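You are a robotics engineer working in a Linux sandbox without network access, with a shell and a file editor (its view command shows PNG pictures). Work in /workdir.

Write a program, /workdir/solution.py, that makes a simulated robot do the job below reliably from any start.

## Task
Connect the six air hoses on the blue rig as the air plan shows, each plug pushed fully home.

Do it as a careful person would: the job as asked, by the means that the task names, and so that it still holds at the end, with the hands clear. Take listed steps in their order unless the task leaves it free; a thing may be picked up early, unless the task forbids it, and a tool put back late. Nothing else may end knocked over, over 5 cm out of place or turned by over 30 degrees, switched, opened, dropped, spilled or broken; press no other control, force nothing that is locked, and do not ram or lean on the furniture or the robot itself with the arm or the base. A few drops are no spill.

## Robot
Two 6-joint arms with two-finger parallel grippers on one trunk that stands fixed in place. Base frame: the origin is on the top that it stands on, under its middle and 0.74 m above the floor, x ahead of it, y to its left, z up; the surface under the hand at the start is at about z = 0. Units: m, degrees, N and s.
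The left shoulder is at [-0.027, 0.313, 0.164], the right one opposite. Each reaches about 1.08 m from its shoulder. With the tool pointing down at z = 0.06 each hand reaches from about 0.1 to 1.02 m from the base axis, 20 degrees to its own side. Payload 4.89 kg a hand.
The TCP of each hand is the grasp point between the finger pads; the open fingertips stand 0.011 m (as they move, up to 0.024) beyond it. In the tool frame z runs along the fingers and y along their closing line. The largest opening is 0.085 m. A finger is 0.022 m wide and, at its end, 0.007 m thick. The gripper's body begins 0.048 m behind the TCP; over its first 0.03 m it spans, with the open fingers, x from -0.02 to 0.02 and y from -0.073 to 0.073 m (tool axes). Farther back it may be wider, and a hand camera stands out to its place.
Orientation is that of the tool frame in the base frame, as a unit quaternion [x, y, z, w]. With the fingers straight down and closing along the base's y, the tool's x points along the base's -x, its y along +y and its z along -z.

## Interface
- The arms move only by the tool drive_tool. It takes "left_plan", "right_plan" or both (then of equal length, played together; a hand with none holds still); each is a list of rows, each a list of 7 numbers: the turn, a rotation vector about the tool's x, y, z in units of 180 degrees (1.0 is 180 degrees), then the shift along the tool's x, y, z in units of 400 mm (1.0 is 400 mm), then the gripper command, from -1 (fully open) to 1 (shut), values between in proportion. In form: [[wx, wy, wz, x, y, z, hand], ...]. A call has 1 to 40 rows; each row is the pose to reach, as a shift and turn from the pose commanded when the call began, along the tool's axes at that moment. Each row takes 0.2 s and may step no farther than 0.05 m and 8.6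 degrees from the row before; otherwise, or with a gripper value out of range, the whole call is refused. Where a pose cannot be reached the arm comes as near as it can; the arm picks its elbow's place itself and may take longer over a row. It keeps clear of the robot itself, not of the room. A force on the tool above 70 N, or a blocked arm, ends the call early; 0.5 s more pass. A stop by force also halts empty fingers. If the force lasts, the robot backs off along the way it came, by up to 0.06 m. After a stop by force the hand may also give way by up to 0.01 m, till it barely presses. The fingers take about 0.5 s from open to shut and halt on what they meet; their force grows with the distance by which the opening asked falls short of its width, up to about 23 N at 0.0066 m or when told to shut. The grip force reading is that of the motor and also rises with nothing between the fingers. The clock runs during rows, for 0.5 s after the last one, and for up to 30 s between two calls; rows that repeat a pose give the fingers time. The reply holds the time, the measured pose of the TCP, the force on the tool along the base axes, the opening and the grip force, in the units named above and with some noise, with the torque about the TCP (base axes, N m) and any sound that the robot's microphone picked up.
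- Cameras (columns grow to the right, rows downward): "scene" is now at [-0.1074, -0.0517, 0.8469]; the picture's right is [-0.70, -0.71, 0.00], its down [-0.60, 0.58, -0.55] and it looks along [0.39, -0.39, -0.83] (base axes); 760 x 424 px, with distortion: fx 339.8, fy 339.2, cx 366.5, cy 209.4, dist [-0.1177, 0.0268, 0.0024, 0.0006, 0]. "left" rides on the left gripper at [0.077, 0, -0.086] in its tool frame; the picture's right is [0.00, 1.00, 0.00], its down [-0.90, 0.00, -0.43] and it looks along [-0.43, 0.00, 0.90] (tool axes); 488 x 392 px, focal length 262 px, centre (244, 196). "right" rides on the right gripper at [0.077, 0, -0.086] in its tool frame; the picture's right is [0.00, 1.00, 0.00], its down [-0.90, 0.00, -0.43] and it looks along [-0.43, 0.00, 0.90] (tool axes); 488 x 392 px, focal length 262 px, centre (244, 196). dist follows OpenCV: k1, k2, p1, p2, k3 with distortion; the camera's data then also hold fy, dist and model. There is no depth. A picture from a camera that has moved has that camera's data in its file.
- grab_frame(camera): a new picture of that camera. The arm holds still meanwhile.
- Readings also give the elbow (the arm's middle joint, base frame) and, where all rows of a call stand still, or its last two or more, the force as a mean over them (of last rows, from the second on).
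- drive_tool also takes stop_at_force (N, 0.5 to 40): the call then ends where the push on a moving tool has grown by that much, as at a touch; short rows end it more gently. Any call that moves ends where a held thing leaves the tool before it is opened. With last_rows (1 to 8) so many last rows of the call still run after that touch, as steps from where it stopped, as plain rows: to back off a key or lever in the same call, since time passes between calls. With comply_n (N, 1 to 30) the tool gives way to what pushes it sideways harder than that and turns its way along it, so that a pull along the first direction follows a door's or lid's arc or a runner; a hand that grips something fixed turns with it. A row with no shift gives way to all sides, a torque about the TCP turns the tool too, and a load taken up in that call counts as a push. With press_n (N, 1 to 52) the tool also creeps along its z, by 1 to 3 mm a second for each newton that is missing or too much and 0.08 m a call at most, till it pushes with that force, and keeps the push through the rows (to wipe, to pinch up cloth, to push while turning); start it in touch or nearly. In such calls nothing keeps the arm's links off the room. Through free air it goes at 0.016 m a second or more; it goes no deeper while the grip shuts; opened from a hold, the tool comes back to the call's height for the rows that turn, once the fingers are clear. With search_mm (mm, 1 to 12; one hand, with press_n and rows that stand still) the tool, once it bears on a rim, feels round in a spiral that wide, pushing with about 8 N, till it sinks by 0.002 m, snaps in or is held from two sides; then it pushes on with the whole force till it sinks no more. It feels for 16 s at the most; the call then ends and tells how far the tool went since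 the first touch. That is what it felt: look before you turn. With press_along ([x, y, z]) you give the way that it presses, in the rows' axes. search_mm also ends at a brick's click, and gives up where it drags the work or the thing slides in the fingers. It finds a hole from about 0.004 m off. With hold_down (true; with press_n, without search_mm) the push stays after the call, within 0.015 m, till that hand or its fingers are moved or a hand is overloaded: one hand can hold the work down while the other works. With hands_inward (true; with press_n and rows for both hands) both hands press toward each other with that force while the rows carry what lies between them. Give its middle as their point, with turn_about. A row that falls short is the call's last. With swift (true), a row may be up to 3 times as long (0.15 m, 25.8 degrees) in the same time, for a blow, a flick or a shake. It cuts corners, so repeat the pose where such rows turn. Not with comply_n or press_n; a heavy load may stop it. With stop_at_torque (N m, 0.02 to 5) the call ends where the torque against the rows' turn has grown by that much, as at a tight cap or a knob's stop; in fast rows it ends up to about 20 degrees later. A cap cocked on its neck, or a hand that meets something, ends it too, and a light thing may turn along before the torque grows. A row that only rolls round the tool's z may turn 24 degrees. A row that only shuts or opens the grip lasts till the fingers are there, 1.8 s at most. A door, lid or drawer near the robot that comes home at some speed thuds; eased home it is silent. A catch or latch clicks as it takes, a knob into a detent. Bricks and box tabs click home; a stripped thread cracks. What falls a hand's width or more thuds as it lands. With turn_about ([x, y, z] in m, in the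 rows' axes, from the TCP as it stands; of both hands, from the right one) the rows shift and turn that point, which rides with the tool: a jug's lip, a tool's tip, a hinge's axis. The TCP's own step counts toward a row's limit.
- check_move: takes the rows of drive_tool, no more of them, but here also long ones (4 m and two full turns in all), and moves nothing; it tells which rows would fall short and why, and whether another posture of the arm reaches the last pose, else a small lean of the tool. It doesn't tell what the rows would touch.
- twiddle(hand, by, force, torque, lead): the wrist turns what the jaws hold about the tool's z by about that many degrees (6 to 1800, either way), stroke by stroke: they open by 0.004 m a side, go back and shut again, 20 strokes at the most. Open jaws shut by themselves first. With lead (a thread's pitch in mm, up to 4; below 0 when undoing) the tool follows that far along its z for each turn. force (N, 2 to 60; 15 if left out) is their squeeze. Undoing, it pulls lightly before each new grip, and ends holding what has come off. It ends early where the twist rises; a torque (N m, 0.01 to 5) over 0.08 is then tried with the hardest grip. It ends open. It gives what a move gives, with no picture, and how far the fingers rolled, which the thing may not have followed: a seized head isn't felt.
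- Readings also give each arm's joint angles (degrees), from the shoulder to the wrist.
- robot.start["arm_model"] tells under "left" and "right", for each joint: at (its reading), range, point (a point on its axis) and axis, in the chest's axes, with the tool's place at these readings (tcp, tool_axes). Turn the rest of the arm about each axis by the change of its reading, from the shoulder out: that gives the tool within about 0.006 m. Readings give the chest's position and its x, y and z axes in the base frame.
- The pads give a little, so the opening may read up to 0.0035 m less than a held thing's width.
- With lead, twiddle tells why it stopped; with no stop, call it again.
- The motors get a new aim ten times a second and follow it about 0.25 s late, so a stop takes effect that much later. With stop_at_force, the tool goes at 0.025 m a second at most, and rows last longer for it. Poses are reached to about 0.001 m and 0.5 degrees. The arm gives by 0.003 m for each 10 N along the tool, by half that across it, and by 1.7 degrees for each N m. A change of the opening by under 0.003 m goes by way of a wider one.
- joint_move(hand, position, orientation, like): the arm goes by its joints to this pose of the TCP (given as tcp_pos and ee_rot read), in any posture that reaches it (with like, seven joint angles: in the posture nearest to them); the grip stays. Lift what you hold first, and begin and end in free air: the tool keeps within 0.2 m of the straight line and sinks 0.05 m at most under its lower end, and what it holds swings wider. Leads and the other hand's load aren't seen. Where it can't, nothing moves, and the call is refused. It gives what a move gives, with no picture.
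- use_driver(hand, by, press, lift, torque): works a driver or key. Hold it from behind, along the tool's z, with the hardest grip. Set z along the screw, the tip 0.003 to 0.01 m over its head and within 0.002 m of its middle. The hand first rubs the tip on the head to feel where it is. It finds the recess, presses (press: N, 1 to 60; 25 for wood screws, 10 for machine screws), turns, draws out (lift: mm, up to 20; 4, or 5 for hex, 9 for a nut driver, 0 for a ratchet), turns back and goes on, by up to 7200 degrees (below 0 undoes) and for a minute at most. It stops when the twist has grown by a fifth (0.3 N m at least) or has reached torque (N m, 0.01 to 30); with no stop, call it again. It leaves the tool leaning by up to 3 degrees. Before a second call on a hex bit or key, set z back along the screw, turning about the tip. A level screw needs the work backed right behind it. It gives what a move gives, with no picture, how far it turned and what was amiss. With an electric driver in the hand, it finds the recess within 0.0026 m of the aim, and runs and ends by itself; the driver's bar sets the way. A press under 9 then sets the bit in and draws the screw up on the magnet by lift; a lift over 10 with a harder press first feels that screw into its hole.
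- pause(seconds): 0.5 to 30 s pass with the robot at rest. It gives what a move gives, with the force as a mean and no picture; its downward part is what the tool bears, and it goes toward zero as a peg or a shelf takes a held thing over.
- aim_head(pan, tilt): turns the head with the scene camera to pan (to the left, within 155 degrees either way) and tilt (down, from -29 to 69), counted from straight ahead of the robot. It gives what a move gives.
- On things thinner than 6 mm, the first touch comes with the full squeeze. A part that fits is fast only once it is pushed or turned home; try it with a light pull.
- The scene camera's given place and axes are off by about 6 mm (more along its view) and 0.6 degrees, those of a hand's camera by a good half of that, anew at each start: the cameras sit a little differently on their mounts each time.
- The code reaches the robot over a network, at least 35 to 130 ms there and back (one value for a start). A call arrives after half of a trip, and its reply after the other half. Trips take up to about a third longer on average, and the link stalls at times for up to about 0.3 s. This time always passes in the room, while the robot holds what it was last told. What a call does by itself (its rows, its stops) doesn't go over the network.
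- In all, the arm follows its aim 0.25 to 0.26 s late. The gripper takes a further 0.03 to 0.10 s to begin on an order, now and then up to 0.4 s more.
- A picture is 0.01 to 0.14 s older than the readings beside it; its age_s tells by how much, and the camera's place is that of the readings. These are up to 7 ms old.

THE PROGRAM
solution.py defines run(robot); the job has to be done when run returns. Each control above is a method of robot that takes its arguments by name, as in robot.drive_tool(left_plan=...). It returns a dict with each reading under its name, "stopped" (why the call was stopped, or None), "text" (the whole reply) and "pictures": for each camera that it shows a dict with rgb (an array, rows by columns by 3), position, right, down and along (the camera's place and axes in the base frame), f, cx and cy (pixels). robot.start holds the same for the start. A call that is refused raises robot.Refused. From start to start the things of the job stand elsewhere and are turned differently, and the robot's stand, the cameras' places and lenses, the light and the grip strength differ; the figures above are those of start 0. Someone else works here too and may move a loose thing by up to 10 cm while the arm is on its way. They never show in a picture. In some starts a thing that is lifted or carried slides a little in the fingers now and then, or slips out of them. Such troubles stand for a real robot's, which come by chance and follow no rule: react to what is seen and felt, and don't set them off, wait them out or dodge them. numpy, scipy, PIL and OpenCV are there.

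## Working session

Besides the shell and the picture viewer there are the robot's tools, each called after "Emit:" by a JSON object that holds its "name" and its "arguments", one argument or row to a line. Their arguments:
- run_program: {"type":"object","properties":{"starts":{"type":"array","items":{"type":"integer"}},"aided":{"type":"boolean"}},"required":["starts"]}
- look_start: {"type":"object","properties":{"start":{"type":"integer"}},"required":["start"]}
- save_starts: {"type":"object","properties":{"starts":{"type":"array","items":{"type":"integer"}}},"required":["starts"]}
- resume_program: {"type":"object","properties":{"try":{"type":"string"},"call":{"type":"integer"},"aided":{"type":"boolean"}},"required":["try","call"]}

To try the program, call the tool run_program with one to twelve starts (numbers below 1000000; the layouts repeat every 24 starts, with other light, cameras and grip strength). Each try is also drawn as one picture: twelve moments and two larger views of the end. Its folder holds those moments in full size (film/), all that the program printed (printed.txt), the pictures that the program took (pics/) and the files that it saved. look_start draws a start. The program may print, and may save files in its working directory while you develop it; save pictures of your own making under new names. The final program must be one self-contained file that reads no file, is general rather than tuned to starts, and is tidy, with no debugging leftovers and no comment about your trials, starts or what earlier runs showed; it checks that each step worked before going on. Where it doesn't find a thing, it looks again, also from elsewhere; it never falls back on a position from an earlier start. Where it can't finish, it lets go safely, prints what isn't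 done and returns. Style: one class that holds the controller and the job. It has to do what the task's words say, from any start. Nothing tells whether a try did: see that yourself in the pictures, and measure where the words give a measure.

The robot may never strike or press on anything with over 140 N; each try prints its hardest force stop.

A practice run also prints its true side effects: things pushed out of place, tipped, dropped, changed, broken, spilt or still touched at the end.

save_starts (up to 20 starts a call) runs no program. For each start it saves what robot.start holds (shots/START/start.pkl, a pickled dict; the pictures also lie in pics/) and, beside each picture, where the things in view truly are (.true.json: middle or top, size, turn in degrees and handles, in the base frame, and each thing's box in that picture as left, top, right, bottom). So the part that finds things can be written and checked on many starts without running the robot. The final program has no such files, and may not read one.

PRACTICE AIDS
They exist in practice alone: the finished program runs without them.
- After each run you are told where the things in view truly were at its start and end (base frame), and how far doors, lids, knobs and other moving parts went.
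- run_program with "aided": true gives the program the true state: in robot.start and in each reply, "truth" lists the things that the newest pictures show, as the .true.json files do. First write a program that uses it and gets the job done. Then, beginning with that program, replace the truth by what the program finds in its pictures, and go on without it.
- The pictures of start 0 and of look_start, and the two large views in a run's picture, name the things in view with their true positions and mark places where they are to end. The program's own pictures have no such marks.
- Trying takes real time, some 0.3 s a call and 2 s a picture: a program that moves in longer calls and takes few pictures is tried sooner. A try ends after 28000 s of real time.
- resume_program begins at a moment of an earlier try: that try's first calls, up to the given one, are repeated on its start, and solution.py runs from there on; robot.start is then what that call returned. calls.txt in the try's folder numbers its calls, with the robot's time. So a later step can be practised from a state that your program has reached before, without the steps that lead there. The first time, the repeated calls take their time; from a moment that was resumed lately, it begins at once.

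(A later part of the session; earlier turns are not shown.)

Emit:
{"name": "run_program", "arguments": {
  "starts": [0,3,8,12,5,10,11,15,16,18,19,20],
  "aided": true
}}

```text
start 0: the program did not end by itself; ended at 1804 s after 486 calls; force stops 0; side effects: ar blue hose b is still touched; picture: runs/043_start0/film.png
truly, at the start (base frame, m): blue air hose middle [0.415, -0.853, 0.008]; blue hose plug middle [0.305, -0.837, 0.008], turned -88.0 degrees; blue hose plug middle [0.31, -0.879, 0.007], turned -88.0 degrees; black air hose middle [0.412, -0.353, 0.004]; black hose plug middle [0.306, -0.326, 0.007], turned -92.0 degrees; black hose plug middle [0.304, -0.372, 0.007], turned -92.0 degrees; green air hose middle [0.285, -0.188, 0.004]; green hose plug middle [0.178, -0.167, 0.007], turned -89.0 degrees; green hose plug middle [0.179, -0.213, 0.007], turned -89.0 degrees; yellow air hose middle [0.278, -0.849, 0.007]; yellow hose plug middle [0.172, -0.833, 0.007], turned -56.0 degrees; yellow hose plug middle [0.199, -0.872, 0.007], turned -54.0 degrees; orange air hose middle [0.4, -0.817, 0.006]; orange hose plug middle [0.309, -0.76, 0.007], turned -110.0 degrees; orange hose plug middle [0.296, -0.788, 0.007], turned -117.0 degrees; red air hose middle [0.29, -0.277, 0.004]
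truly, at the end (base frame, m): blue air hose middle [0.406, -0.274, 0.423]; blue hose plug middle [0.397, -0.328, 0.47], turned -41.0 degrees; blue hose plug middle [0.459, -0.232, 0.489], turned -86.0 degrees; black air hose middle [0.417, -0.349, 0.004]; black hose plug middle [0.324, -0.28, 0.007], turned -112.0 degrees; green air hose middle [0.375, -0.51, 0.168]; green hose plug middle [0.342, -0.49, 0.055], turned -38.0 degrees; yellow air hose middle [0.349, -0.654, 0.117]; yellow hose plug middle [0.265, -0.651, 0.045], turned 25.0 degrees; orange air hose middle [0.463, -0.337, 0.008]; orange hose plug middle [0.458, -0.253, 0.011], turned -16.0 degrees; orange hose plug middle [0.406, -0.242, 0.01], turned 44.0 degrees; red air hose middle [0.338, -0.631, 0.156]; red hose plug middle [0.265, -0.597, 0.045], turned -20.0 degrees; air plan middle [0.504, -0.229, 0.223], turned -46.0 degrees
no way to hold the card; trying again
no way to hold the card; trying again
no way to hold the card; trying again
no way to hold the card; trying again
no way to hold the card; trying again
the orange hose slipped from the right hand; trying again
the orange hose slipped from the left hand; trying again
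the offered orange plug was not seen; trying again
the orange hose slipped from the left hand; trying again
the right hand was caught and has let go; trying again
the right hand was caught and has let go; trying again

start 3: the program ran to its end; ended at 3036 s after 919 calls; force stops 5, the hardest at 102 N; side effects: none; picture: runs/043_start3/film.png
truly, at the start (base frame, m): blue air hose middle [0.305, -0.674, 0.004]; blue hose plug middle [0.204, -0.631, 0.007], turned -101.0 degrees; blue hose plug middle [0.195, -0.676, 0.007], turned -101.0 degrees; black air hose middle [0.48, -0.146, 0.007]; black hose plug middle [0.373, -0.123, 0.007], turned -90.0 degrees; black hose plug middle [0.374, -0.169, 0.007], turned -90.0 degrees; green air hose middle [0.272, 0.008, 0.008]; green hose plug middle [0.165, -0.003, 0.007], turned -73.0 degrees; green hose plug middle [0.178, -0.047, 0.007], turned -73.0 degrees; yellow air hose middle [0.389, -0.737, 0.004]; yellow hose plug middle [0.279, -0.735, 0.007], turned -79.0 degrees; yellow hose plug middle [0.288, -0.78, 0.007], turned -79.0 degrees; orange air hose middle [0.353, -0.553, 0.004]; orange hose plug middle [0.245, -0.539, 0.007], turned -85.0 degrees; orange hose plug middle [0.248, -0.585, 0.007], turned -85.0 degrees; red air hose middle [0.378, -0.011, 0.004]
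truly, at the end (base frame, m): blue air hose middle [0.322, -0.245, 0.124]; blue hose plug middle [0.265, -0.315, 0.045], turned 146.0 degrees; blue hose plug middle [0.423, -0.25, 0.071], turned 29.0 degrees; black air hose middle [0.45, 0.246, 0.139]; black hose plug middle [0.389, 0.286, 0.03], turned -131.0 degrees; black hose plug middle [0.386, 0.263, 0.101], turned 164.0 degrees; green air hose middle [0.387, -0.304, 0.167]; green hose plug middle [0.423, -0.338, 0.071], turned 170.0 degrees; green hose plug middle [0.342, -0.29, 0.055], turned 156.0 degrees; yellow air hose middle [0.338, -0.42, 0.156]; yellow hose plug middle [0.265, -0.451, 0.045], turned 32.0 degrees; yellow hose plug middle [0.423, -0.382, 0.071], turned 4.0 degrees; orange air hose middle [0.369, -0.436, 0.166]; orange hose plug middle [0.342, -0.424, 0.055], turned 9.0 degrees; orange hose plug middle [0.423, -0.426, 0.071], turned 12.0 degrees; red air hose middle [0.353, -0.418, 0.154]
no way to hold the card; trying again
no way to hold the card; trying again
no way to hold the card; trying again
no way to hold the card; trying again
no way to hold the card; trying again
the hose was held up on the way; trying again
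the blue plug did not go in; trying again
the blue hose was missed; trying again
the blue hose was missed; trying again
the blue hose was missed; trying again
the black hose is no longer there; trying again
the black hose slipped from the right hand; trying again
the black hose is no longer there; trying again
the black hose is no longer there; trying again
the black hose is not where it was; trying again
the black hose was not found; trying again
the black hose was not found; trying again
the black hose was not found; trying again
the black hose was not found; trying again
the black hose was not found; trying again
the black hose was not found; trying again
the black hose was not found; trying again
the black hose was not found; trying again
the black hose was not found; trying again
the black hose was not found; trying again
the black hose was not found; trying again
the black hose was not found; trying again
the black hose was not found; trying again
the black hose was not found; trying again

start 8: the program ran to its end; ended at 2934 s after 892 calls; force stops 0; side effects: none; picture: runs/043_start8/film.png
truly, at the start (base frame, m): blue air hose middle [0.427, -0.286, 0.007]; blue hose plug middle [0.319, -0.276, 0.007], turned -83.0 degrees; blue hose plug middle [0.322, -0.324, 0.007], turned -81.0 degrees; black air hose middle [0.194, 0.086, 0.043]; black hose plug middle [0.11, 0.127, 0.007], turned -104.0 degrees; black hose plug middle [0.099, 0.083, 0.007], turned -105.0 degrees; green air hose middle [0.219, 0.313, 0.004]; yellow air hose middle [0.408, -0.425, 0.004]; yellow hose plug middle [0.303, -0.395, 0.007], turned -94.0 degrees; yellow hose plug middle [0.3, -0.441, 0.007], turned -94.0 degrees; orange air hose middle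 [0.184, -0.139, 0.007]; orange hose plug middle [0.086, -0.084, 0.007], turned -89.0 degrees; orange hose plug middle [0.087, -0.13, 0.007], turned -89.0 degrees; red air hose middle [0.379, 0.275, 0.004]; red hose plug middle [0.27, 0.29, 0.007], turned -86.0 degrees; red hose plug middle [0.274, 0.244, 0.007], turned -86.0 degrees
truly, at the end (base frame, m): green air hose middle [0.313, 0.001, 0.132]; green hose plug middle [0.292, 0.06, 0.055], turned -8.0 degrees; green hose plug middle [0.373, 0.012, 0.071], turned 38.0 degrees; yellow air hose middle [0.283, -0.064, 0.155]; yellow hose plug middle [0.373, -0.032, 0.071], turned -150.0 degrees; yellow hose plug middle [0.215, -0.101, 0.045], turned 169.0 degrees; orange air hose middle [0.347, -0.055, 0.157]; orange hose plug middle [0.292, -0.074, 0.055], turned -12.0 degrees; orange hose plug middle [0.373, -0.076, 0.071], turned -33.0 degrees; red air hose middle [0.297, -0.068, 0.15]; red hose plug middle [0.373, -0.12, 0.071], turned -178.0 degrees; red hose plug middle [0.215, -0.047, 0.045], turned 144.0 degrees
no way to hold the card; trying again
no way to hold the card; trying again
no way to hold the card; trying again
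no way to hold the card; trying again
no way to hold the card; trying again
the right hand was caught and has let go; trying again
the right hand was caught and has let go; trying again
the offered green plug was not seen; trying again
the green plug did not go in; trying again
the green plug did not go in; trying again
the offered black plug was not seen; trying again
the offered black plug was not seen; trying again
the offered blue plug was not seen; trying again
the offered blue plug was not seen; trying again
the blue hose was not found; trying again
the blue hose was not found; trying again
the blue hose was not found; trying again
the black hose was not found; trying again
the black hose is not where it was; trying again
the black hose was not found; trying again
the blue hose was not found; trying again
the blue hose was not found; trying again
the blue hose was not found; trying again
the blue hose was not found; trying again
the blue hose was not found; trying again
the black hose was not found; trying again
the black hose was not found; trying again
the black hose was not found; trying again
the black hose was not found; trying again

start 12: the program ran to its end; ended at 2992 s after 826 calls; force stops 19, the hardest at 137 N; side effects: none; picture: runs/043_start12/film.png
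truly, at the start (base frame, m): blue air hose middle [0.199, -0.281, 0.005]; blue hose plug middle [0.09, -0.259, 0.007], turned -88.0 degrees; blue hose plug middle [0.095, -0.318, 0.007], turned -83.0 degrees; black air hose middle [0.072, 0.14, 0.013]; black hose plug middle [0.006, 0.132, 0.007], turned -109.0 degrees; black hose plug middle [-0.008, 0.088, 0.007], turned -108.0 degrees; green air hose middle [0.29, 0.396, 0.004]; yellow air hose middle [0.088, -0.261, 0.004]; yellow hose plug middle [-0.021, -0.272, 0.007], turned -72.0 degrees; orange air hose middle [0.313, -0.253, 0.005]; orange hose plug middle [0.218, -0.192, 0.007], turned -110.0 degrees; orange hose plug middle [0.2, -0.261, 0.013], turned -98.0 degrees; red air hose middle [0.288, 0.265, 0.009]; red hose plug middle [0.18, 0.276, 0.007], turned -83.0 degrees; red hose plug middle [0.182, 0.236, 0.007], turned -86.0 degrees; air plan middle [0.448, 0.059, 0.133], turned -89.0 degrees
truly, at the end (base frame, m): blue air hose middle [0.177, 0.099, 0.138]; blue hose plug middle [0.273, 0.1, 0.071], turned 62.0 degrees; blue hose plug middle [0.115, 0.035, 0.045], turned 176.0 degrees; black air hose middle [0.188, 0.092, 0.145]; black hose plug middle [0.115, 0.089, 0.045], turned 131.0 degrees; black hose plug middle [0.273, 0.056, 0.071], turned -48.0 degrees; green air hose middle [0.23, 0.038, 0.169]; green hose plug middle [0.273, 0.012, 0.071], turned 174.0 degrees; green hose plug middle [0.192, 0.06, 0.055], turned 82.0 degrees; yellow air hose middle [0.241, -0.081, 0.137]; yellow hose plug middle [0.22, -0.025, 0.031], turned 73.0 degrees; yellow hose plug middle [0.273, -0.032, 0.071], turned 58.0 degrees; orange air hose middle [0.226, -0.083, 0.168]; orange hose plug middle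 [0.192, -0.074, 0.055], turned 43.0 degrees; orange hose plug middle [0.273, -0.076, 0.071], turned -51.0 degrees
no way to hold the card; trying again
no way to hold the card; trying again
no way to hold the card; trying again
no way to hold the card; trying again
no way to hold the card; trying again
the yellow hose was missed; trying again
the yellow hose was missed; trying again
the hose was held up on the way; trying again
the yellow plug is not home in port GATE SHUT
the free yellow plug was not where it was expected; trying again
the yellow hose was missed; trying again
the yellow hose was missed; trying again
no way to take the yellow hose; trying again
no way to take the yellow hose; trying again
no way to take the yellow hose; trying again
no way to take the yellow hose; trying again
no way to take the yellow hose; trying again
no way to take the yellow hose; trying again
no way to take the yellow hose; trying again
no way to take the yellow hose; trying again
no way to take the yellow hose; trying again
the red hose slipped from the left hand; trying again
the red hose was not found; trying again
the red hose was not found; trying again
the red hose was not found; trying again
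the red hose was not found; trying again
no free way for the left arm; trying again
the green hose is no longer there; trying again
the free yellow plug was not where it was expected; trying again
no way to take the yellow hose; trying again

start 5: the program ran to its end; ended at 2654 s after 657 calls; force stops 0; side effects: none; picture: runs/043_start5/film.png
truly, at the start (base frame, m): blue air hose middle [0.469, -0.629, 0.004]; blue hose plug middle [0.36, -0.62, 0.007], turned -82.0 degrees; blue hose plug middle [0.366, -0.666, 0.007], turned -83.0 degrees; black air hose middle [0.465, -0.17, 0.004]; black hose plug middle [0.377, -0.139, 0.007], turned -103.0 degrees; black hose plug middle [0.366, -0.184, 0.007], turned -103.0 degrees; green air hose middle [0.357, 0.005, 0.004]; green hose plug middle [0.265, 0.065, 0.007], turned -111.0 degrees; green hose plug middle [0.248, 0.023, 0.007], turned -111.0 degrees; yellow air hose middle [0.349, -0.765, 0.004]; yellow hose plug middle [0.248, -0.722, 0.007], turned -101.0 degrees; orange air hose middle [0.332, -0.535, 0.004]; orange hose plug middle [0.232, -0.579, 0.007], turned -77.0 degrees; red air hose middle [0.333, -0.08, 0.004]; red hose plug middle [0.223, -0.066, 0.007], turned -85.0 degrees; red hose plug middle [0.228, -0.112, 0.007], turned -85.0 degrees
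truly, at the end (base frame, m): blue air hose middle [0.335, -0.283, 0.156]; blue hose plug middle [0.423, -0.25, 0.071], turned -149.0 degrees; blue hose plug middle [0.265, -0.315, 0.045], turned -173.0 degrees; black air hose middle [0.337, -0.258, 0.149]; black hose plug middle [0.265, -0.261, 0.045], turned -54.0 degrees; green air hose middle [0.37, -0.32, 0.167]; green hose plug middle [0.342, -0.29, 0.055], turned 148.0 degrees; yellow air hose middle [0.345, -0.444, 0.144]; yellow hose plug middle [0.423, -0.382, 0.071], turned -158.0 degrees; orange air hose middle [0.398, -0.428, 0.158]; orange hose plug middle [0.342, -0.424, 0.055], turned -159.0 degrees; red air hose middle [0.366, -0.403, 0.12]; red hose plug middle [0.265, -0.397, 0.045], turned -105.0 degrees
the orange plug did not go in; trying again
the orange plug did not go in; trying again
the hose was held up on the way; trying again
the hose was held up on the way; trying again
the left hand was caught and has let go; trying again
the yellow hose was missed; trying again
the blue hose was missed; trying again
no way to take the offered orange plug; trying again
all six hoses are connected

start 10: the program ran to its end; ended at 2024 s after 479 calls; force stops 0; side effects: none; picture: runs/043_start10/film.png
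truly, at the start (base frame, m): blue air hose middle [0.22, -0.255, 0.004]; blue hose plug middle [0.117, -0.219, 0.007], turned -97.0 degrees; blue hose plug middle [0.111, -0.265, 0.007], turned -97.0 degrees; black air hose middle [0.271, 0.171, 0.004]; black hose plug middle [0.174, 0.22, 0.007], turned -105.0 degrees; black hose plug middle [0.162, 0.176, 0.007], turned -105.0 degrees; green air hose middle [0.426, 0.37, 0.004]; green hose plug middle [0.341, 0.438, 0.007], turned -117.0 degrees; green hose plug middle [0.32, 0.397, 0.007], turned -117.0 degrees; yellow air hose middle [0.322, -0.432, 0.004]; yellow hose plug middle [0.215, -0.411, 0.007], turned -89.0 degrees; orange air hose middle [0.191, -0.15, 0.007]; orange hose plug middle [0.109, -0.075, 0.007], turned -112.0 degrees; orange hose plug middle [0.092, -0.118, 0.007], turned -111.0 degrees; red air hose middle [0.254, 0.287, 0.004]; red hose plug middle [0.146, 0.266, 0.007], turned -91.0 degrees
truly, at the end (base frame, m): blue air hose middle [0.282, 0.056, 0.149]; blue hose plug middle [0.373, 0.1, 0.071], turned 163.0 degrees; blue hose plug middle [0.215, 0.035, 0.045], turned -150.0 degrees; black air hose middle [0.285, 0.07, 0.158]; black hose plug middle [0.373, 0.056, 0.073], turned -172.0 degrees; black hose plug middle [0.215, 0.089, 0.045], turned 171.0 degrees; green air hose middle [0.326, 0.033, 0.169]; green hose plug middle [0.373, 0.012, 0.071], turned 152.0 degrees; green hose plug middle [0.292, 0.06, 0.055], turned 118.0 degrees; yellow air hose middle [0.29, -0.071, 0.156]; yellow hose plug middle [0.373, -0.032, 0.071], turned 175.0 degrees; yellow hose plug middle [0.215, -0.101, 0.045], turned 165.0 degrees; orange air hose middle [0.33, -0.114, 0.149]; orange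 hose plug middle [0.292, -0.074, 0.055], turned 55.0 degrees; orange hose plug middle [0.373, -0.076, 0.071], turned -84.0 degrees; red air hose middle [0.287, -0.086, 0.155]
the red plug did not go in; trying again
the red plug did not go in; trying again
all six hoses are connected

start 11: the program ran to its end; ended at 2408 s after 598 calls; force stops 0; side effects: none; picture: runs/043_start11/film.png
truly, at the start (base frame, m): blue air hose middle [0.255, -0.595, 0.004]; blue hose plug middle [0.174, -0.517, 0.007], turned -113.0 degrees; blue hose plug middle [0.156, -0.56, 0.007], turned -113.0 degrees; black air hose middle [0.219, -0.188, 0.024]; black hose plug middle [0.147, -0.244, 0.007], turned -68.0 degrees; black hose plug middle [0.175, -0.273, 0.007], turned -64.0 degrees; green air hose middle [0.469, 0.086, 0.004]; green hose plug middle [0.36, 0.086, 0.007], turned -78.0 degrees; green hose plug middle [0.37, 0.041, 0.007], turned -78.0 degrees; yellow air hose middle [0.286, -0.723, 0.004]; yellow hose plug middle [0.186, -0.678, 0.007], turned -102.0 degrees; yellow hose plug middle [0.176, -0.723, 0.007], turned -102.0 degrees; orange air hose middle [0.419, -0.557, 0.004]; orange hose plug middle [0.31, -0.544, 0.007], turned -85.0 degrees; orange hose plug middle [0.314, -0.588, 0.007], turned -86.0 degrees; red air hose middle [0.381, -0.15, 0.004]
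truly, at the end (base frame, m): blue air hose middle [0.324, -0.303, 0.113]; blue hose plug middle [0.265, -0.315, 0.045], turned 55.0 degrees; blue hose plug middle [0.423, -0.25, 0.071], turned 21.0 degrees; black air hose middle [0.352, -0.254, 0.109]; black hose plug middle [0.423, -0.294, 0.073], turned -9.0 degrees; black hose plug middle [0.265, -0.261, 0.045], turned 38.0 degrees; green air hose middle [0.419, -0.282, 0.104]; green hose plug middle [0.342, -0.29, 0.055], turned -131.0 degrees; green hose plug middle [0.423, -0.338, 0.071], turned -11.0 degrees; yellow air hose middle [0.336, -0.421, 0.154]; yellow hose plug middle [0.265, -0.451, 0.045], turned 26.0 degrees; yellow hose plug middle [0.423, -0.382, 0.071], turned 18.0 degrees; orange air hose middle [0.369, -0.429, 0.168]; orange hose plug middle [0.342, -0.424, 0.055], turned 0.0 degrees; orange hose plug middle [0.423, -0.426, 0.071], turned -11.0 degrees; red air hose middle [0.356, -0.395, 0.136]
no way to hold the card; trying again
no way to hold the card; trying again
no way to hold the card; trying again
no way to hold the card; trying again
no way to hold the card; trying again
the blue plug did not go in; trying again
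the blue plug did not go in; trying again
the black hose was missed; trying again
the black plug did not go in; trying again
the black plug did not go in; trying again
all six hoses are connected

start 15: the program ran to its end; ended at 2846 s after 826 calls; force stops 0; side effects: none; picture: runs/043_start15/film.png
truly, at the start (base frame, m): blue air hose middle [0.444, -0.678, 0.004]; blue hose plug middle [0.352, -0.618, 0.007], turned -111.0 degrees; blue hose plug middle [0.336, -0.66, 0.007], turned -111.0 degrees; black air hose middle [0.453, -0.164, 0.004]; black hose plug middle [0.351, -0.127, 0.007], turned -98.0 degrees; black hose plug middle [0.344, -0.172, 0.007], turned -98.0 degrees; green air hose middle [0.422, 0.034, 0.004]; green hose plug middle [0.346, 0.113, 0.007], turned -124.0 degrees; green hose plug middle [0.32, 0.074, 0.007], turned -124.0 degrees; yellow air hose middle [0.321, -0.681, 0.004]; yellow hose plug middle [0.214, -0.663, 0.007], turned -61.0 degrees; yellow hose plug middle [0.237, -0.703, 0.007], turned -60.0 degrees; orange air hose middle [0.32, -0.555, 0.004]; orange hose plug middle [0.21, -0.555, 0.007], turned -78.0 degrees; orange hose plug middle [0.22, -0.6, 0.007], turned -78.0 degrees; red air hose middle [0.359, -0.071, 0.004]
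truly, at the end (base frame, m): blue air hose middle [0.333, -0.279, 0.155]; blue hose plug middle [0.265, -0.315, 0.045], turned -24.0 degrees; blue hose plug middle [0.423, -0.25, 0.071], turned 18.0 degrees; black air hose middle [0.425, -0.32, 0.202]; black hose plug middle [0.424, -0.294, 0.09], turned -94.0 degrees; black hose plug middle [0.421, -0.361, 0.101], turned -96.0 degrees; green air hose middle [0.369, -0.328, 0.165]; green hose plug middle [0.423, -0.338, 0.071], turned 161.0 degrees; green hose plug middle [0.342, -0.29, 0.055], turned -154.0 degrees; yellow air hose middle [0.352, -0.435, 0.137]; yellow hose plug middle [0.423, -0.382, 0.071], turned 154.0 degrees; orange air hose middle [0.355, -0.444, 0.158]; orange hose plug middle [0.342, -0.424, 0.055], turned 40.0 degrees; orange hose plug middle [0.423, -0.426, 0.071], turned -15.0 degrees; red air hose middle [0.345, -0.395, 0.134]; red hose plug middle [0.265, -0.397, 0.045], turned -50.0 degrees
the hose was held up on the way; trying again
the hose was held up on the way; trying again
the black plug did not go in; trying again
the black plug did not go in; trying again
the offered black plug was not seen; trying again
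the black plug did not go in; trying again
the black plug did not go in; trying again
the black hose is not where it was; trying again
the black hose was not found; trying again
the black hose was not found; trying again
the black hose was not found; trying again
the black hose was not found; trying again
the black hose was not found; trying again
the black hose was not found; trying again
the black hose was not found; trying again
the black hose was not found; trying again
the black hose was not found; trying again
the black hose was not found; trying again
the black hose was not found; trying again
the black hose was not found; trying again
the black hose was not found; trying again
the black hose was not found; trying again
not connected: black

start 16: the program ran to its end; ended at 2488 s after 596 calls; force stops 0; side effects: none; picture: runs/043_start16/film.png
truly, at the start (base frame, m): blue air hose middle [0.396, -0.291, 0.004]; blue hose plug middle [0.286, -0.286, 0.007], turned -81.0 degrees; blue hose plug middle [0.293, -0.331, 0.007], turned -81.0 degrees; black air hose middle [0.246, 0.207, 0.004]; black hose plug middle [0.136, 0.189, 0.007], turned -61.0 degrees; black hose plug middle [0.159, 0.149, 0.007], turned -61.0 degrees; green air hose middle [0.27, 0.361, 0.004]; yellow air hose middle [0.194, -0.311, 0.004]; orange air hose middle [0.218, -0.205, 0.004]; orange hose plug middle [0.121, -0.155, 0.007], turned -105.0 degrees; orange hose plug middle [0.109, -0.2, 0.007], turned -105.0 degrees; red air hose middle [0.348, 0.263, 0.004]; red hose plug middle [0.248, 0.308, 0.007], turned -102.0 degrees; red hose plug middle [0.239, 0.263, 0.007], turned -102.0 degrees; air plan middle [0.536, -0.028, 0.133], turned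 -90.0 degrees
truly, at the end (base frame, m): blue air hose middle [0.274, 0.054, 0.145]; blue hose plug middle [0.373, 0.1, 0.071], turned 153.0 degrees; blue hose plug middle [0.215, 0.035, 0.045], turned -166.0 degrees; black air hose middle [0.282, 0.079, 0.157]; black hose plug middle [0.373, 0.056, 0.074], turned -173.0 degrees; black hose plug middle [0.215, 0.089, 0.045], turned 142.0 degrees; green air hose middle [0.33, 0.041, 0.168]; green hose plug middle [0.373, 0.012, 0.071], turned 168.0 degrees; green hose plug middle [0.292, 0.06, 0.055], turned 155.0 degrees; yellow air hose middle [0.284, -0.067, 0.154]; yellow hose plug middle [0.215, -0.101, 0.045], turned 63.0 degrees; yellow hose plug middle [0.373, -0.032, 0.071], turned 78.0 degrees; orange air hose middle [0.314, -0.041, 0.153]; orange hose plug middle [0.292, -0.074, 0.055], turned 16.0 degrees; orange hose plug middle [0.373, -0.076, 0.071], turned 22.0 degrees; red air hose middle [0.277, -0.114, 0.094]
no way to take the offered yellow plug; trying again
no way to carry the hose on; trying again
no way to carry the hose on; trying again
the yellow hose was missed; trying again
the yellow hose was missed; trying again
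all six hoses are connected

start 18: the program did not end by itself; ended at 1830 s after 465 calls; force stops 0; side effects: ar black hose a is still touched; picture: runs/043_start18/film.png
truly, at the start (base frame, m): blue air hose middle [0.225, -0.517, 0.008]; blue hose plug middle [0.116, -0.528, 0.007], turned -69.0 degrees; blue hose plug middle [0.132, -0.572, 0.007], turned -69.0 degrees; black air hose middle [0.361, -0.175, 0.004]; black hose plug middle [0.256, -0.142, 0.007], turned -96.0 degrees; black hose plug middle [0.252, -0.188, 0.007], turned -96.0 degrees; green air hose middle [0.462, 0.165, 0.004]; green hose plug middle [0.363, 0.117, 0.007], turned -52.0 degrees; green hose plug middle [0.392, 0.08, 0.007], turned -52.0 degrees; yellow air hose middle [0.311, -0.734, 0.004]; yellow hose plug middle [0.202, -0.719, 0.007], turned -86.0 degrees; yellow hose plug middle [0.205, -0.764, 0.007], turned -86.0 degrees; orange air hose middle [0.436, -0.614, 0.004]; orange hose plug middle [0.346, -0.553, 0.007], turned -112.0 degrees; orange hose plug middle [0.328, -0.596, 0.007], turned -112.0 degrees; red air hose middle [0.332, -0.054, 0.004]
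truly, at the end (base frame, m): blue air hose middle [0.344, -0.293, 0.156]; blue hose plug middle [0.265, -0.315, 0.045], turned -161.0 degrees; black air hose middle [0.58, 0.275, 0.314]; black hose plug middle [0.546, 0.389, 0.386], turned -159.0 degrees; black hose plug middle [0.535, 0.299, 0.174], turned -87.0 degrees; green air hose middle [0.379, -0.318, 0.168]; green hose plug middle [0.342, -0.29, 0.055], turned 160.0 degrees; yellow air hose middle [0.336, -0.415, 0.156]; orange air hose middle [0.367, -0.419, 0.167]; orange hose plug middle [0.342, -0.424, 0.055], turned 7.0 degrees; red air hose middle [0.358, -0.408, 0.139]; red hose plug middle [0.265, -0.397, 0.045], turned -113.0 degrees
the blue hose was missed; trying again
the right hand was caught and has let go; trying again

start 19: the program ran to its end; ended at 2946 s after 625 calls; force stops 0; side effects: none; picture: runs/043_start19/film.png
truly, at the start (base frame, m): blue air hose middle [0.253, -0.579, 0.004]; blue hose plug middle [0.173, -0.5, 0.007], turned -104.0 degrees; blue hose plug middle [0.162, -0.545, 0.007], turned -104.0 degrees; black air hose middle [0.435, -0.144, 0.004]; black hose plug middle [0.328, -0.121, 0.007], turned -90.0 degrees; black hose plug middle [0.328, -0.167, 0.007], turned -90.0 degrees; green air hose middle [0.242, -0.046, 0.004]; green hose plug middle [0.138, -0.083, 0.007], turned -59.0 degrees; green hose plug middle [0.163, -0.122, 0.007], turned -58.0 degrees; yellow air hose middle [0.279, -0.708, 0.004]; yellow hose plug middle [0.174, -0.676, 0.007], turned -95.0 degrees; yellow hose plug middle [0.17, -0.722, 0.007], turned -95.0 degrees; orange air hose middle [0.414, -0.539, 0.004]; orange hose plug middle [0.304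, -0.55, 0.007], turned -69.0 degrees; orange hose plug middle [0.321, -0.594, 0.008], turned -68.0 degrees; red air hose middle [0.373, -0.035, 0.005]
truly, at the end (base frame, m): blue air hose middle [0.32, -0.254, 0.111]; blue hose plug middle [0.265, -0.315, 0.045], turned 45.0 degrees; blue hose plug middle [0.423, -0.25, 0.071], turned 142.0 degrees; black air hose middle [0.393, -0.337, 0.158]; black hose plug middle [0.423, -0.294, 0.071], turned 175.0 degrees; black hose plug middle [0.365, -0.36, 0.043], turned -147.0 degrees; green air hose middle [0.377, -0.311, 0.169]; green hose plug middle [0.342, -0.29, 0.055], turned 147.0 degrees; yellow air hose middle [0.338, -0.419, 0.156]; yellow hose plug middle [0.265, -0.451, 0.045], turned 29.0 degrees; orange air hose middle [0.372, -0.434, 0.167]; orange hose plug middle [0.342, -0.424, 0.055], turned -33.0 degrees; orange hose plug middle [0.423, -0.426, 0.071], turned -21.0 degrees; red air hose middle [0.364, -0.398, 0.126]; red hose plug middle [0.265, -0.397, 0.045], turned -99.0 degrees; red hose plug middle [0.423, -0.47, 0.071], turned -1.0 degrees
the orange hose slipped from the right hand; trying again
the orange hose was missed; trying again
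the orange hose is no longer there; trying again
the orange hose was missed; trying again
no place to look from; trying again
the offered blue plug was not seen; trying again
no place to look from; trying again
the offered blue plug was not seen; trying again
the offered black plug was not seen; trying again
no free way for the left arm; it stays where it is
no place to look from; trying again
no free way for the left arm; it stays where it is
no place to look from; trying again
no free way for the left arm; it stays where it is
the hose was held up on the way; trying again
no free way for the left arm; it stays where it is
the hose was held up on the way; trying again
no free way for the left arm; it stays where it is
the free black plug was not found; trying again
no free way for the left arm; it stays where it is
no free way for the left arm; it stays where it is
the free black plug was not where it was expected; trying again
no free way for the left arm; it stays where it is
the free black plug was not found; trying again
no free way for the left arm; it stays where it is
no place to look from; trying again
no place to look from; trying again
no place to look from; trying again
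no place to look from; trying again
no place to look from; trying again
no place to look from; trying again
no place to look from; trying again
no place to look from; trying again

start 20: the program ran to its end; ended at 3237 s after 977 calls; force stops 0; side effects: none; picture: runs/043_start20/film.png
truly, at the start (base frame, m): blue air hose middle [0.368, -0.331, 0.004]; blue hose plug middle [0.259, -0.343, 0.007], turned -72.0 degrees; blue hose plug middle [0.273, -0.386, 0.007], turned -72.0 degrees; black air hose middle [0.171, 0.099, 0.004]; black hose plug middle [0.076, 0.127, 0.007], turned -110.0 degrees; black hose plug middle [0.061, 0.084, 0.007], turned -109.0 degrees; green air hose middle [0.161, 0.223, 0.004]; green hose plug middle [0.054, 0.246, 0.007], turned -89.0 degrees; green hose plug middle [0.054, 0.2, 0.007], turned -90.0 degrees; yellow air hose middle [0.317, -0.526, 0.004]; yellow hose plug middle [0.232, -0.457, 0.007], turned -117.0 degrees; orange air hose middle [0.226, -0.258, 0.004]; orange hose plug middle [0.135, -0.32, 0.007], turned -68.0 degrees; red air hose middle [0.264, 0.194, 0.005]; red hose plug middle [0.179, 0.273, 0.007], turned -119.0 degrees; red hose plug middle [0.149, 0.187, 0.007], turned -100.0 degrees
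truly, at the end (base frame, m): blue air hose middle [0.244, 0.008, 0.155]; blue hose plug middle [0.165, -0.015, 0.045], turned 78.0 degrees; blue hose plug middle [0.323, 0.05, 0.071], turned 51.0 degrees; black air hose middle [0.231, 0.006, 0.132]; black hose plug middle [0.323, 0.006, 0.071], turned -20.0 degrees; black hose plug middle [0.165, 0.039, 0.045], turned -77.0 degrees; green air hose middle [0.257, -0.068, 0.06]; green hose plug middle [0.196, 0.005, 0.016], turned 30.0 degrees; green hose plug middle [0.185, 0.013, 0.052], turned 55.0 degrees; yellow air hose middle [0.241, -0.124, 0.156]; yellow hose plug middle [0.323, -0.082, 0.071], turned -126.0 degrees; yellow hose plug middle [0.165, -0.151, 0.045], turned 163.0 degrees; orange air hose middle [0.265, -0.106, 0.159]; orange hose plug middle [0.323, -0.126, 0.071], turned 132.0 degrees; orange hose plug middle [0.242, -0.124, 0.055], turned 126.0 degrees; red air hose middle [0.239, -0.132, 0.157]
the orange plug did not go in; trying again
the orange plug did not go in; trying again
the green hose is not where it was; trying again
the green hose was not found; trying again
the green hose was not found; trying again
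the green hose was not found; trying again
the green hose was not found; trying again
the black plug did not go in; trying again
the offered black plug was not seen; trying again
the offered black plug was not seen; trying again
the black hose was missed; trying again
the green hose was not found; trying again
the green hose was not found; trying again
the green hose was not found; trying again
the green hose was not found; trying again
the green hose was not found; trying again
the green hose was not found; trying again
the green hose was not found; trying again
the green hose was not found; trying again
the green hose was not found; trying again
the green hose was not found; trying again
the green hose was not found; trying again
the green hose was not found; trying again
the green hose was not found; trying again
```

```bash
cd /workdir; for s in 0 18; do ls -la runs/043_start$s | head -8; tail -5 runs/043_start$s/log.txt | cut -c1-250; tail -5 runs/043_start$s/printed.txt; tail -3 runs/043_start$s/calls.txt | cut -c1-300; done; free -g; for d in runs/043_*; do echo $d $(tail -1 $d/log.txt | cut -c1-40); done
```

```text
total 2584
drwxr-xr-x   4 agent agent    4096 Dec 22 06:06 .
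drwxr-xr-x 125 agent agent    4096 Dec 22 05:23 ..
-rw-r--r--   1 agent agent   11260 Jan  1  1970 calls.txt
drwxr-xr-x   2 agent agent    4096 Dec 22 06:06 film
-rw-r--r--   1 agent agent 1334142 Jan  1  1970 film.png
-rw-r--r--   1 agent agent   20483 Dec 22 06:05 log.txt
drwxr-xr-x   2 agent agent   12288 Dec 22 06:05 pics
== blue #470 t 1732
  carry #472 c1.08 (0 of 16)  l [ 0.468 -0.235  0.491] [0.33 0.94 0.11] twist 0 (0 s)
  find_plugs #478 blue:  (0 s)
  find_plugs #480 blue:  (1 s)
  sight_plug #480 None truth [[0.399, -0.329, 0.469, -36.0, 97], [0.459, -0.232, 0.489, -87.0, 101]] (2 s)
the orange hose slipped from the left hand; trying again
the offered orange plug was not seen; trying again
the orange hose slipped from the left hand; trying again
the right hand was caught and has let go; trying again
the right hand was caught and has let go; trying again
484 1801.8 s grab_frame
485 1804.2 s drive_tool
486 1804.3 s grab_frame
total 2580
drwxr-xr-x   4 agent agent    4096 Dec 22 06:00 .
drwxr-xr-x 125 agent agent    4096 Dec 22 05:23 ..
-rw-r--r--   1 agent agent   10750 Jan  1  1970 calls.txt
drwxr-xr-x   2 agent agent    4096 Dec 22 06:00 film
-rw-r--r--   1 agent agent 1366608 Jan  1  1970 film.png
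-rw-r--r--   1 agent agent   19119 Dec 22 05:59 log.txt
drwxr-xr-x   2 agent agent   12288 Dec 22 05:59 pics
  carry #444 c1.41 (0 of 16)  l [0.545 0.391 0.385] [-0.36  0.93 -0.09] twist 0 (0 s)
  find_plugs #450 black: [0.5364 0.2991 0.1728] [-0.2   0.36 -0.91] 0.55 | [0.5658 0.3232 0.1711] [-0.01  0.5  -0.87] 0.45 | [0.6084 0.3602 0.1646] [-0.17  0.4  -0.9 ] 0.33 (1 s)
  find_plugs #457 black: [0.5366 0.2995 0.173 ] [-0.19  0.38 -0.91] 0.49 (2 s)
  find_plugs #459 black: [0.5396 0.3004 0.173 ] [-0.06  0.42 -0.91] 0.43 (2 s)
  sight_plug #459 None truth [[0.546, 0.389, 0.386, -159.0, 87], [0.535, 0.299, 0.174, -87.0, 25]] (9 s)
the blue hose was missed; trying again
the right hand was caught and has let go; trying again
463 1825.3 s grab_frame
464 1829.4 s drive_tool
465 1829.5 s grab_frame
               total        used        free      shared  buff/cache   available
Mem:               3           0           3           0           0           3
Swap:              0           0           0
runs/043_start0 sight_plug #480 None truth [[0.399, -0
runs/043_start10 done 2545 s {'5': 'orange', 'BLOW': 'ora
runs/043_start11 done 3133 s {'BLOW': 'orange', '5': 'ora
runs/043_start12 done 3482 s {'BLOW': 'orange', '5': 'ora
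runs/043_start15 done 3538 s {'BLOW': 'orange', '5': 'ora
runs/043_start16 done 3710 s {'5': 'orange', 'BLOW': 'ora
runs/043_start18 sight_plug #459 None truth [[0.546, 0.
runs/043_start19 done 6589 s {'BLOW': 'orange', '5': 'ora
runs/043_start20 done 3836 s {'5': 'orange', 'BLOW': 'ora
runs/043_start3 done 3779 s {'5': 'orange', 'BLOW': 'ora
runs/043_start5 done 3545 s {'GATE SHUT': 'yellow', '4':
runs/043_start8 done 3791 s {'5': 'orange', 'BLOW': 'ora
```

```bash
cd /workdir; cat src/c_plugs.py; grep -h "wedged" runs/043_start{0,3,8,12,11}/log.txt | awk 'NR<40' | cut -c1-100 | uniq -f3 | head -30
```

```text
    # ------------------------------------------------------------------ finding plugs

    def tint(self, view, colour):
        """How much each pixel looks like this colour, from 0 to 1."""
        if colour not in view.maps:
            rgb = cv2.GaussianBlur(view.rgb.astype(np.float32), (0, 0), 0.6) / self.white[view.camera]
            hue, saturation, value = cv2.split(cv2.cvtColor(rgb, cv2.COLOR_RGB2HSV))
            sheen = 1.5 / (value + 1) + 0.25 * ramp(np.abs(hue - TINTS["blue"][0]), 40, 20)
            if colour == "black":
                level = cv2.blur(cv2.morphologyEx(cv2.medianBlur(value, 5), cv2.MORPH_CLOSE, np.ones((35, 35))), (25, 25))
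                level = np.maximum(level, 0.6 * np.median(value[view.clear > 0.5]))
                like = ramp(value / level, 0.8, 0.5) * ramp(saturation - sheen, 0.13, 0.06)
            elif colour == "blackest":
                darkest = cv2.erode(cv2.medianBlur(value, 5), cv2.getStructuringElement(cv2.MORPH_ELLIPSE, (17, 17)))
                like = self.tint(view, "black") * ramp(value / (darkest + 3), 1.9, 1.3)
            elif colour == "steel":
                like = ramp(saturation - sheen, 0.13, 0.07)
            else:
                off = np.radians(hue - TINTS[colour][0])
                like = ramp(saturation * np.cos(off) / TINTS[colour][1], 0.3, 0.8)
                like *= ramp(saturation * np.abs(np.sin(off)), *((0.06, 0.025) if colour == "blue" else (0.16, 0.08)))
            view.maps[colour] = like.astype(np.float32)
        return view.maps[colour]

    def sleeve_votes(self, colour, views, points, blind):
        """How well a sleeve-sized blob with brass nearby shows at each point.

        A picture that doesn't see a point counts against it with the share given as blind.
        """
        votes, weights = 0, 0.05
        for view in views:
            pixels = project(view, points)
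            seen = visible(view, points, colour)
            if seen.max() < 0.5:
                continue
            scale = view.lens[0, 0] / np.median((points[seen > 0.5] - view.pos) @ view.rot[2])
            mask = view.clear if colour == "black" else 1
            core, wide = (cv2.GaussianBlur(self.tint(view, name) * mask, (0, 0), scale * size)
                          for name, size in ((colour, 0.0035), (BESIDE[colour], 0.011)))
            reach = 2 * int(scale * 0.02) + 1
            brass = cv2.dilate(cv2.GaussianBlur(self.tint(view, "brass"), (0, 0), scale * 0.002), np.ones((reach, reach)))
            weight = min(scale / 600, 1.5) ** 2
            votes = votes + weight * seen * sample((core - 0.7 * wide) * ramp(brass, -0.2, 0.5), pixels)
            weights = weights + weight * np.maximum(seen, blind)
        return votes / weights + np.zeros(len(points))

    def plug_scores(self, colour, views, shoulder, along, blind=0.0):
        """How well plugs at these poses fit the pictures, from 0 to 1."""
        sleeve = ((-0.0045, 0.0054), (0, 0.007), (0.0045, 0.0054), (-0.0105, 0), (0.0105, 0))
        spots = np.array([(t, *side) for side in sleeve for t in (-0.020, -0.012, -0.004)]
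                         + [(t, 0, 0.0037) for t in (0.011, 0.018, 0.025)]
                         + [(-0.0285, -0.0015, 0.004), (-0.0285, 0.0015, 0.004), (-0.039, 0, 0.003)])
        total, weights = 0, 0.05
        for view in views:
            across = cross(along, unit(shoulder - view.pos))
            axes = np.stack([along, unit(across), cross(along, unit(across))], -2)
            points = shoulder[..., None, :] + spots @ axes
            pixels = project(view, points)
            like = sample(self.tint(view, colour), pixels)
            rows = like[..., :9].reshape(like.shape[:-1] + (3, 3)).mean(-1)
            stray = sample(self.tint(view, BESIDE[colour]), pixels[..., 9:18, :])
            fill = 0.5 * rows.mean(-1) + 0.5 * np.minimum(rows[..., 0], rows[..., 2])
            brass = sample(self.tint(view, "brass"), pixels[..., 18:20, :]).mean(-1)
            clear = visible(view, points[..., [0, 1, 18, 15, 16, 17], :], colour)
            steel = sample(self.tint(view, "steel"), pixels[..., 15:18, :]) * (1 - 0.7 * stray[..., 6:])
            steel = (0.5 + (steel - 0.5) * clear[..., 3:]).mean(-1)
            score = (fill * (1 - 0.6 * stray[..., :6].mean(-1)) * ramp(brass, -0.25, 0.7) * ramp(steel, -0.7, 0.6)
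                     * ramp(like[..., 20], -2, 0.5))
            seen = clear[..., :3].min(-1) * ramp(np.linalg.norm(across, axis=-1), 0, 0.7)
            weight = np.minimum(0.45 / np.linalg.norm(shoulder - view.pos, axis=-1), 1.5) ** 2
            total, weights = total + weight * seen * score, weights + weight * np.maximum(seen, blind)
        return total / weights

    @staticmethod
    def draw_plug(sight, eye, shoulder, along, blur):
        """Which share of each line of sight meets the plug's stem, sleeve, cone and first bit of hose."""
        cosine = sight @ along
        sine = np.sqrt(np.maximum(1 - cosine ** 2, 0.02))
        offset = shoulder - eye
        aside = np.abs(sight @ cross(offset, along)) / sine
        place = (cosine * (sight @ offset) - offset @ along) / sine ** 2
        shares = []
        for start, end, radius in (STEM, SLEEVE, CONE, STUB):
            cap = np.abs(cosine) * np.sqrt(np.maximum(radius ** 2 - aside ** 2, 0))
            edges = (radius - aside, (place - start) * sine + cap, (end - place) * sine + cap)
            shares.append(np.prod([0.5 + 0.5 * np.tanh(edge / blur) for edge in edges], 0))
        rest = 1.0
        for k in (3, 2, 1, 0) if offset @ along > 0 else (0, 1, 2, 3):
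            shares[k], rest = shares[k] * rest, rest * (1 - shares[k])
        return shares

    def fit_plug(self, colour, views, shoulder, along, prior):
        """Refines a plug's pose against the pictures; prior(shoulder, along) gives further errors to keep small."""
        for softness in (2.0, 0.9):
            patches = []
            for view in views:
                scale = view.lens[0, 0] / max((shoulder - view.pos) @ view.rot[2], 0.05)
                ends = np.clip(project(view, shoulder + np.outer([-0.028, 0.008], along)), -999, 999).round().astype(int)
                area = cv2.line(np.zeros(view.clear.shape, np.uint8), *map(tuple, ends.tolist()), 1, int(0.024 * scale) + 2)
                distance = np.linalg.norm(shoulder - view.pos)
                free = view.clear > 0.9 if colour == "black" else view.to_robot > distance + 0.02
                v, u = np.nonzero(area * free * (view.range > distance - 0.03))
                keep = (u + v) % 2 == 0 if len(u) > 1200 else slice(None)
                u, v = u[keep], v[keep]
                if len(u) < 30:
                    continue
                sight, blur = rays(view, np.stack([u, v], -1)), softness / scale
                weight = 1 - self.draw_plug(sight, view.pos, shoulder + 0.001 * along, along, blur)[0] * (colour == "black")
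                for name in [name for name in self.seated if self.seated[name] == colour]:
                    weight *= ramp(sum(self.draw_plug(sight, view.pos, self.port(name, view.camera), -UP, 0.001)), 0.2, 0.02)
                maps = [self.tint(view, name)[v, u] for name in (colour, BESIDE[colour], "brass")]
                patches.append((view.pos, sight, blur, weight, *maps))
            base, axes = shoulder, frame(along, np.roll(along, 1) + 0.3)

            def pose(x):
                return base + x[:3] * 0.001, unit(axes @ [x[3] * 0.03, x[4] * 0.03, 1])

            def errors(x):
                out = [prior(*pose(x)), 0.02 * x]
                for eye, sight, blur, weight, like, stray, brass in patches:
                    _, sleeve, cone, stub = self.draw_plug(sight, eye, *pose(x), blur)
                    if colour == "yellow":
                        out += [weight * (sleeve + stub + cone - np.maximum(like, brass))]
                    else:
                        excess = (sleeve + stub) * (1 - like) - (1 - sleeve - stub) * stray
                        out += [weight * excess, 0.7 * weight * (cone - brass)]
                return np.concatenate(out)

            shoulder, along = pose(least_squares(errors, np.zeros(5), max_nfev=12, xtol=1e-2, ftol=1e-3).x)
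        return shoulder, along

    @staticmethod
    def lying_prior(lying):
        return lambda shoulder, along: (shoulder[2] + along[2] * np.array([0, -0.024]) - 0.007) / (0.002 if lying else 1.0)

    def find_plugs(self, colour, views, centre, size, lying, count=6, pointing=-0.4 * UP):
        """The plugs of one colour that the pictures show in a box, best first.

        Those that don't lie flat may point any way but against the given one; the longer that is, the nearer to it.
        """
        step = max(0.003, np.sqrt(size[0] * size[1]) / (110 if lying else 55))
        axes = [c + np.arange(-s, s + 1e-6, step) for c, s in zip(centre, size)]
        points = np.stack(np.meshgrid(*axes), -1).reshape(-1, 3)
        held = [(*self.held_pose(hold, self.joints(hand))[0], 0.024) for hand, hold in self.held.items()
                if hold.ready and not self.home(colour)]
        seated = np.vstack([self.seated_plugs(views[-1].camera)] + held)
        points = points[np.minimum(np.minimum(self.off_rig(points), points[:, 2]), off_spheres(points, seated)) > 0.003]
        blind = 0.0 if lying else 0.5
        votes = self.sleeve_votes(colour, views, points, blind)
        if lying:
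            ways = heading(np.arange(0, 360, 10))
        else:
            height = np.linspace(-0.998, 0.998, 440)[:, None]
            ways = heading(137.508 * np.arange(440)) * np.sqrt(1 - height ** 2) + UP * height
            ways = ways[ways @ unit(pointing) > 1.5 * np.linalg.norm(pointing) - 1.2]
        shifts = np.array([0.006, 0.009, 0.012, 0.015, 0.018])[:, None, None]
        guesses = []
        for _ in range(3 * count):
            if votes.max() < 0.12:
                break
            middle = points[votes.argmax()]
            votes[np.linalg.norm(points - middle, axis=1) < 0.011] = 0
            shoulders, alongs = np.broadcast_arrays(middle + shifts * ways, ways)
            scores = self.plug_scores(colour, views, shoulders, alongs, blind)
            k = np.unravel_index(scores.argmax(), scores.shape)
            guesses.append((scores[k], shoulders[k], alongs[k]))

        plugs = []
        for score, shoulder, along in sorted(guesses, key=lambda guess: -guess[0])[:count]:
            if score > 0.15:
                shoulder, along = self.fit_plug(colour, views, shoulder, along, self.lying_prior(lying))
                score = float(self.plug_scores(colour, views, shoulder, along, blind))
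                plugs.append(plug_at(colour, *laid_flat(shoulder, along, 0.0025), score))
        plugs.sort(key=lambda plug: -plug.score)
        return [plug for k, plug in enumerate(plugs) if plug.score > 0.3 and off_spheres(plug.middle, seated) > 0.002
                and all(np.linalg.norm(plug.middle - other.middle) > 0.011 for other in plugs[:k])]

    def hose_evidence(self, colour, views, points, ways):
        """How well a thin line of this colour shows at these points and runs these ways, from 0 to 1."""
        total, weights = 0, 0.05
        for view in views:
            across = 0.008 * unit(cross(ways, points - view.pos))
            middle, left, right = sample(self.tint(view, colour), project(view, [points, points + across, points - across]))
            weight = visible(view, points, colour) * np.minimum(0.45 / np.linalg.norm(points - view.pos, axis=-1), 1.2) ** 2
            total, weights = total + weight * np.sqrt(np.maximum(middle - 0.5 * (left + right), 0)), weights + weight
        return (total / weights) ** 2

    def trace(self, plug, twin, views):
        """Follows a hose through the pictures from one of its plugs, toward the other if that is known."""
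        count = 39
        step = HOSE_LENGTH / count
        bends = np.array([(0, 0, 1)] + [UP + np.tan(bend) * way for bend, number in ((0.12, 4), (0.26, 8), (0.45, 12), (0.68, 12))
                                        for way in heading(np.arange(number) * 360 / number)])
        views = sorted(views, key=lambda view: -visible(view, plug.shoulder - np.outer([0, 0.08, 0.16], plug.along)).sum()
                       / np.linalg.norm(view.pos - plug.shoulder))[:4]
        lines, ways, scores = (plug.shoulder + CONE[0] * plug.along)[None, None], -plug.along[None], np.zeros(1)
        for k in range(count):
            ways = unit(bends) @ frame(ways, UP + [1e-3, 0, 0]).transpose(0, 2, 1)
            points = lines[:, -1:] + step * ways
            points[..., 2] = np.maximum(points[..., 2], WIDTHS["hose"] / 2)
            ways = unit(points - lines[:, -1:])
            scores = scores[:, None] + self.hose_evidence(plug.colour, views, points, ways)
            scores -= (bends[:, :2] ** 2).sum(-1) + 0.12 * ramp(points[..., 2], 0.003, 0.012)
            if twin is not None:
                rest = np.linalg.norm(points - twin.shoulder - CONE[0] * twin.along, axis=-1)
                scores -= 20 * np.maximum(rest - (count - k) * step, 0)
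            order = np.argsort(-scores, None)[:2500]
            cells = np.hstack([points.reshape(-1, 3)[order] // 0.003, ways.reshape(-1, 3)[order] // 0.25]) @ 31.0 ** np.arange(6)
            keep = np.unravel_index(order[np.sort(np.unique(cells, return_index=True)[1])[:400]], scores.shape)
            lines, ways, scores = np.hstack([lines[keep[0]], points[keep][:, None]]), ways[keep], scores[keep]
        return lines[0]
  wedged #44 (np.float64(0.0), 'yellow') (1 s)
  wedged #44 (np.float64(0.24113384324280143), 'blue') (1 s)
  wedged #48 (np.float64(0.3258013322386122), 'blue') (0 s)
  wedged #39 (np.float64(0.7156563005402791), 'black') (1 s)
  wedged #44 (np.float64(0.9652222692449051), 'black') (0 s)
  wedged #60 (np.float64(3.868706436189876e-05), 'black') (1 s)
  wedged #39 (np.float64(0.0), 'yellow') (1 s)
  wedged #39 (np.float64(0.8233905784238663), 'blue') (1 s)
  wedged #43 (np.float64(0.5867976810168988), 'blue') (0 s)
  wedged #43 (np.float64(0.7090208185068698), 'red') (1 s)
  wedged #48 (np.float64(0.9011166184465895), 'red') (0 s)
  wedged #64 (np.float64(0.0), 'yellow') (1 s)
  wedged #37 (np.float64(0.17870152361259067), 'orange') (1 s)
  wedged #41 (np.float64(0.7143473691740287), 'orange') (0 s)
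```

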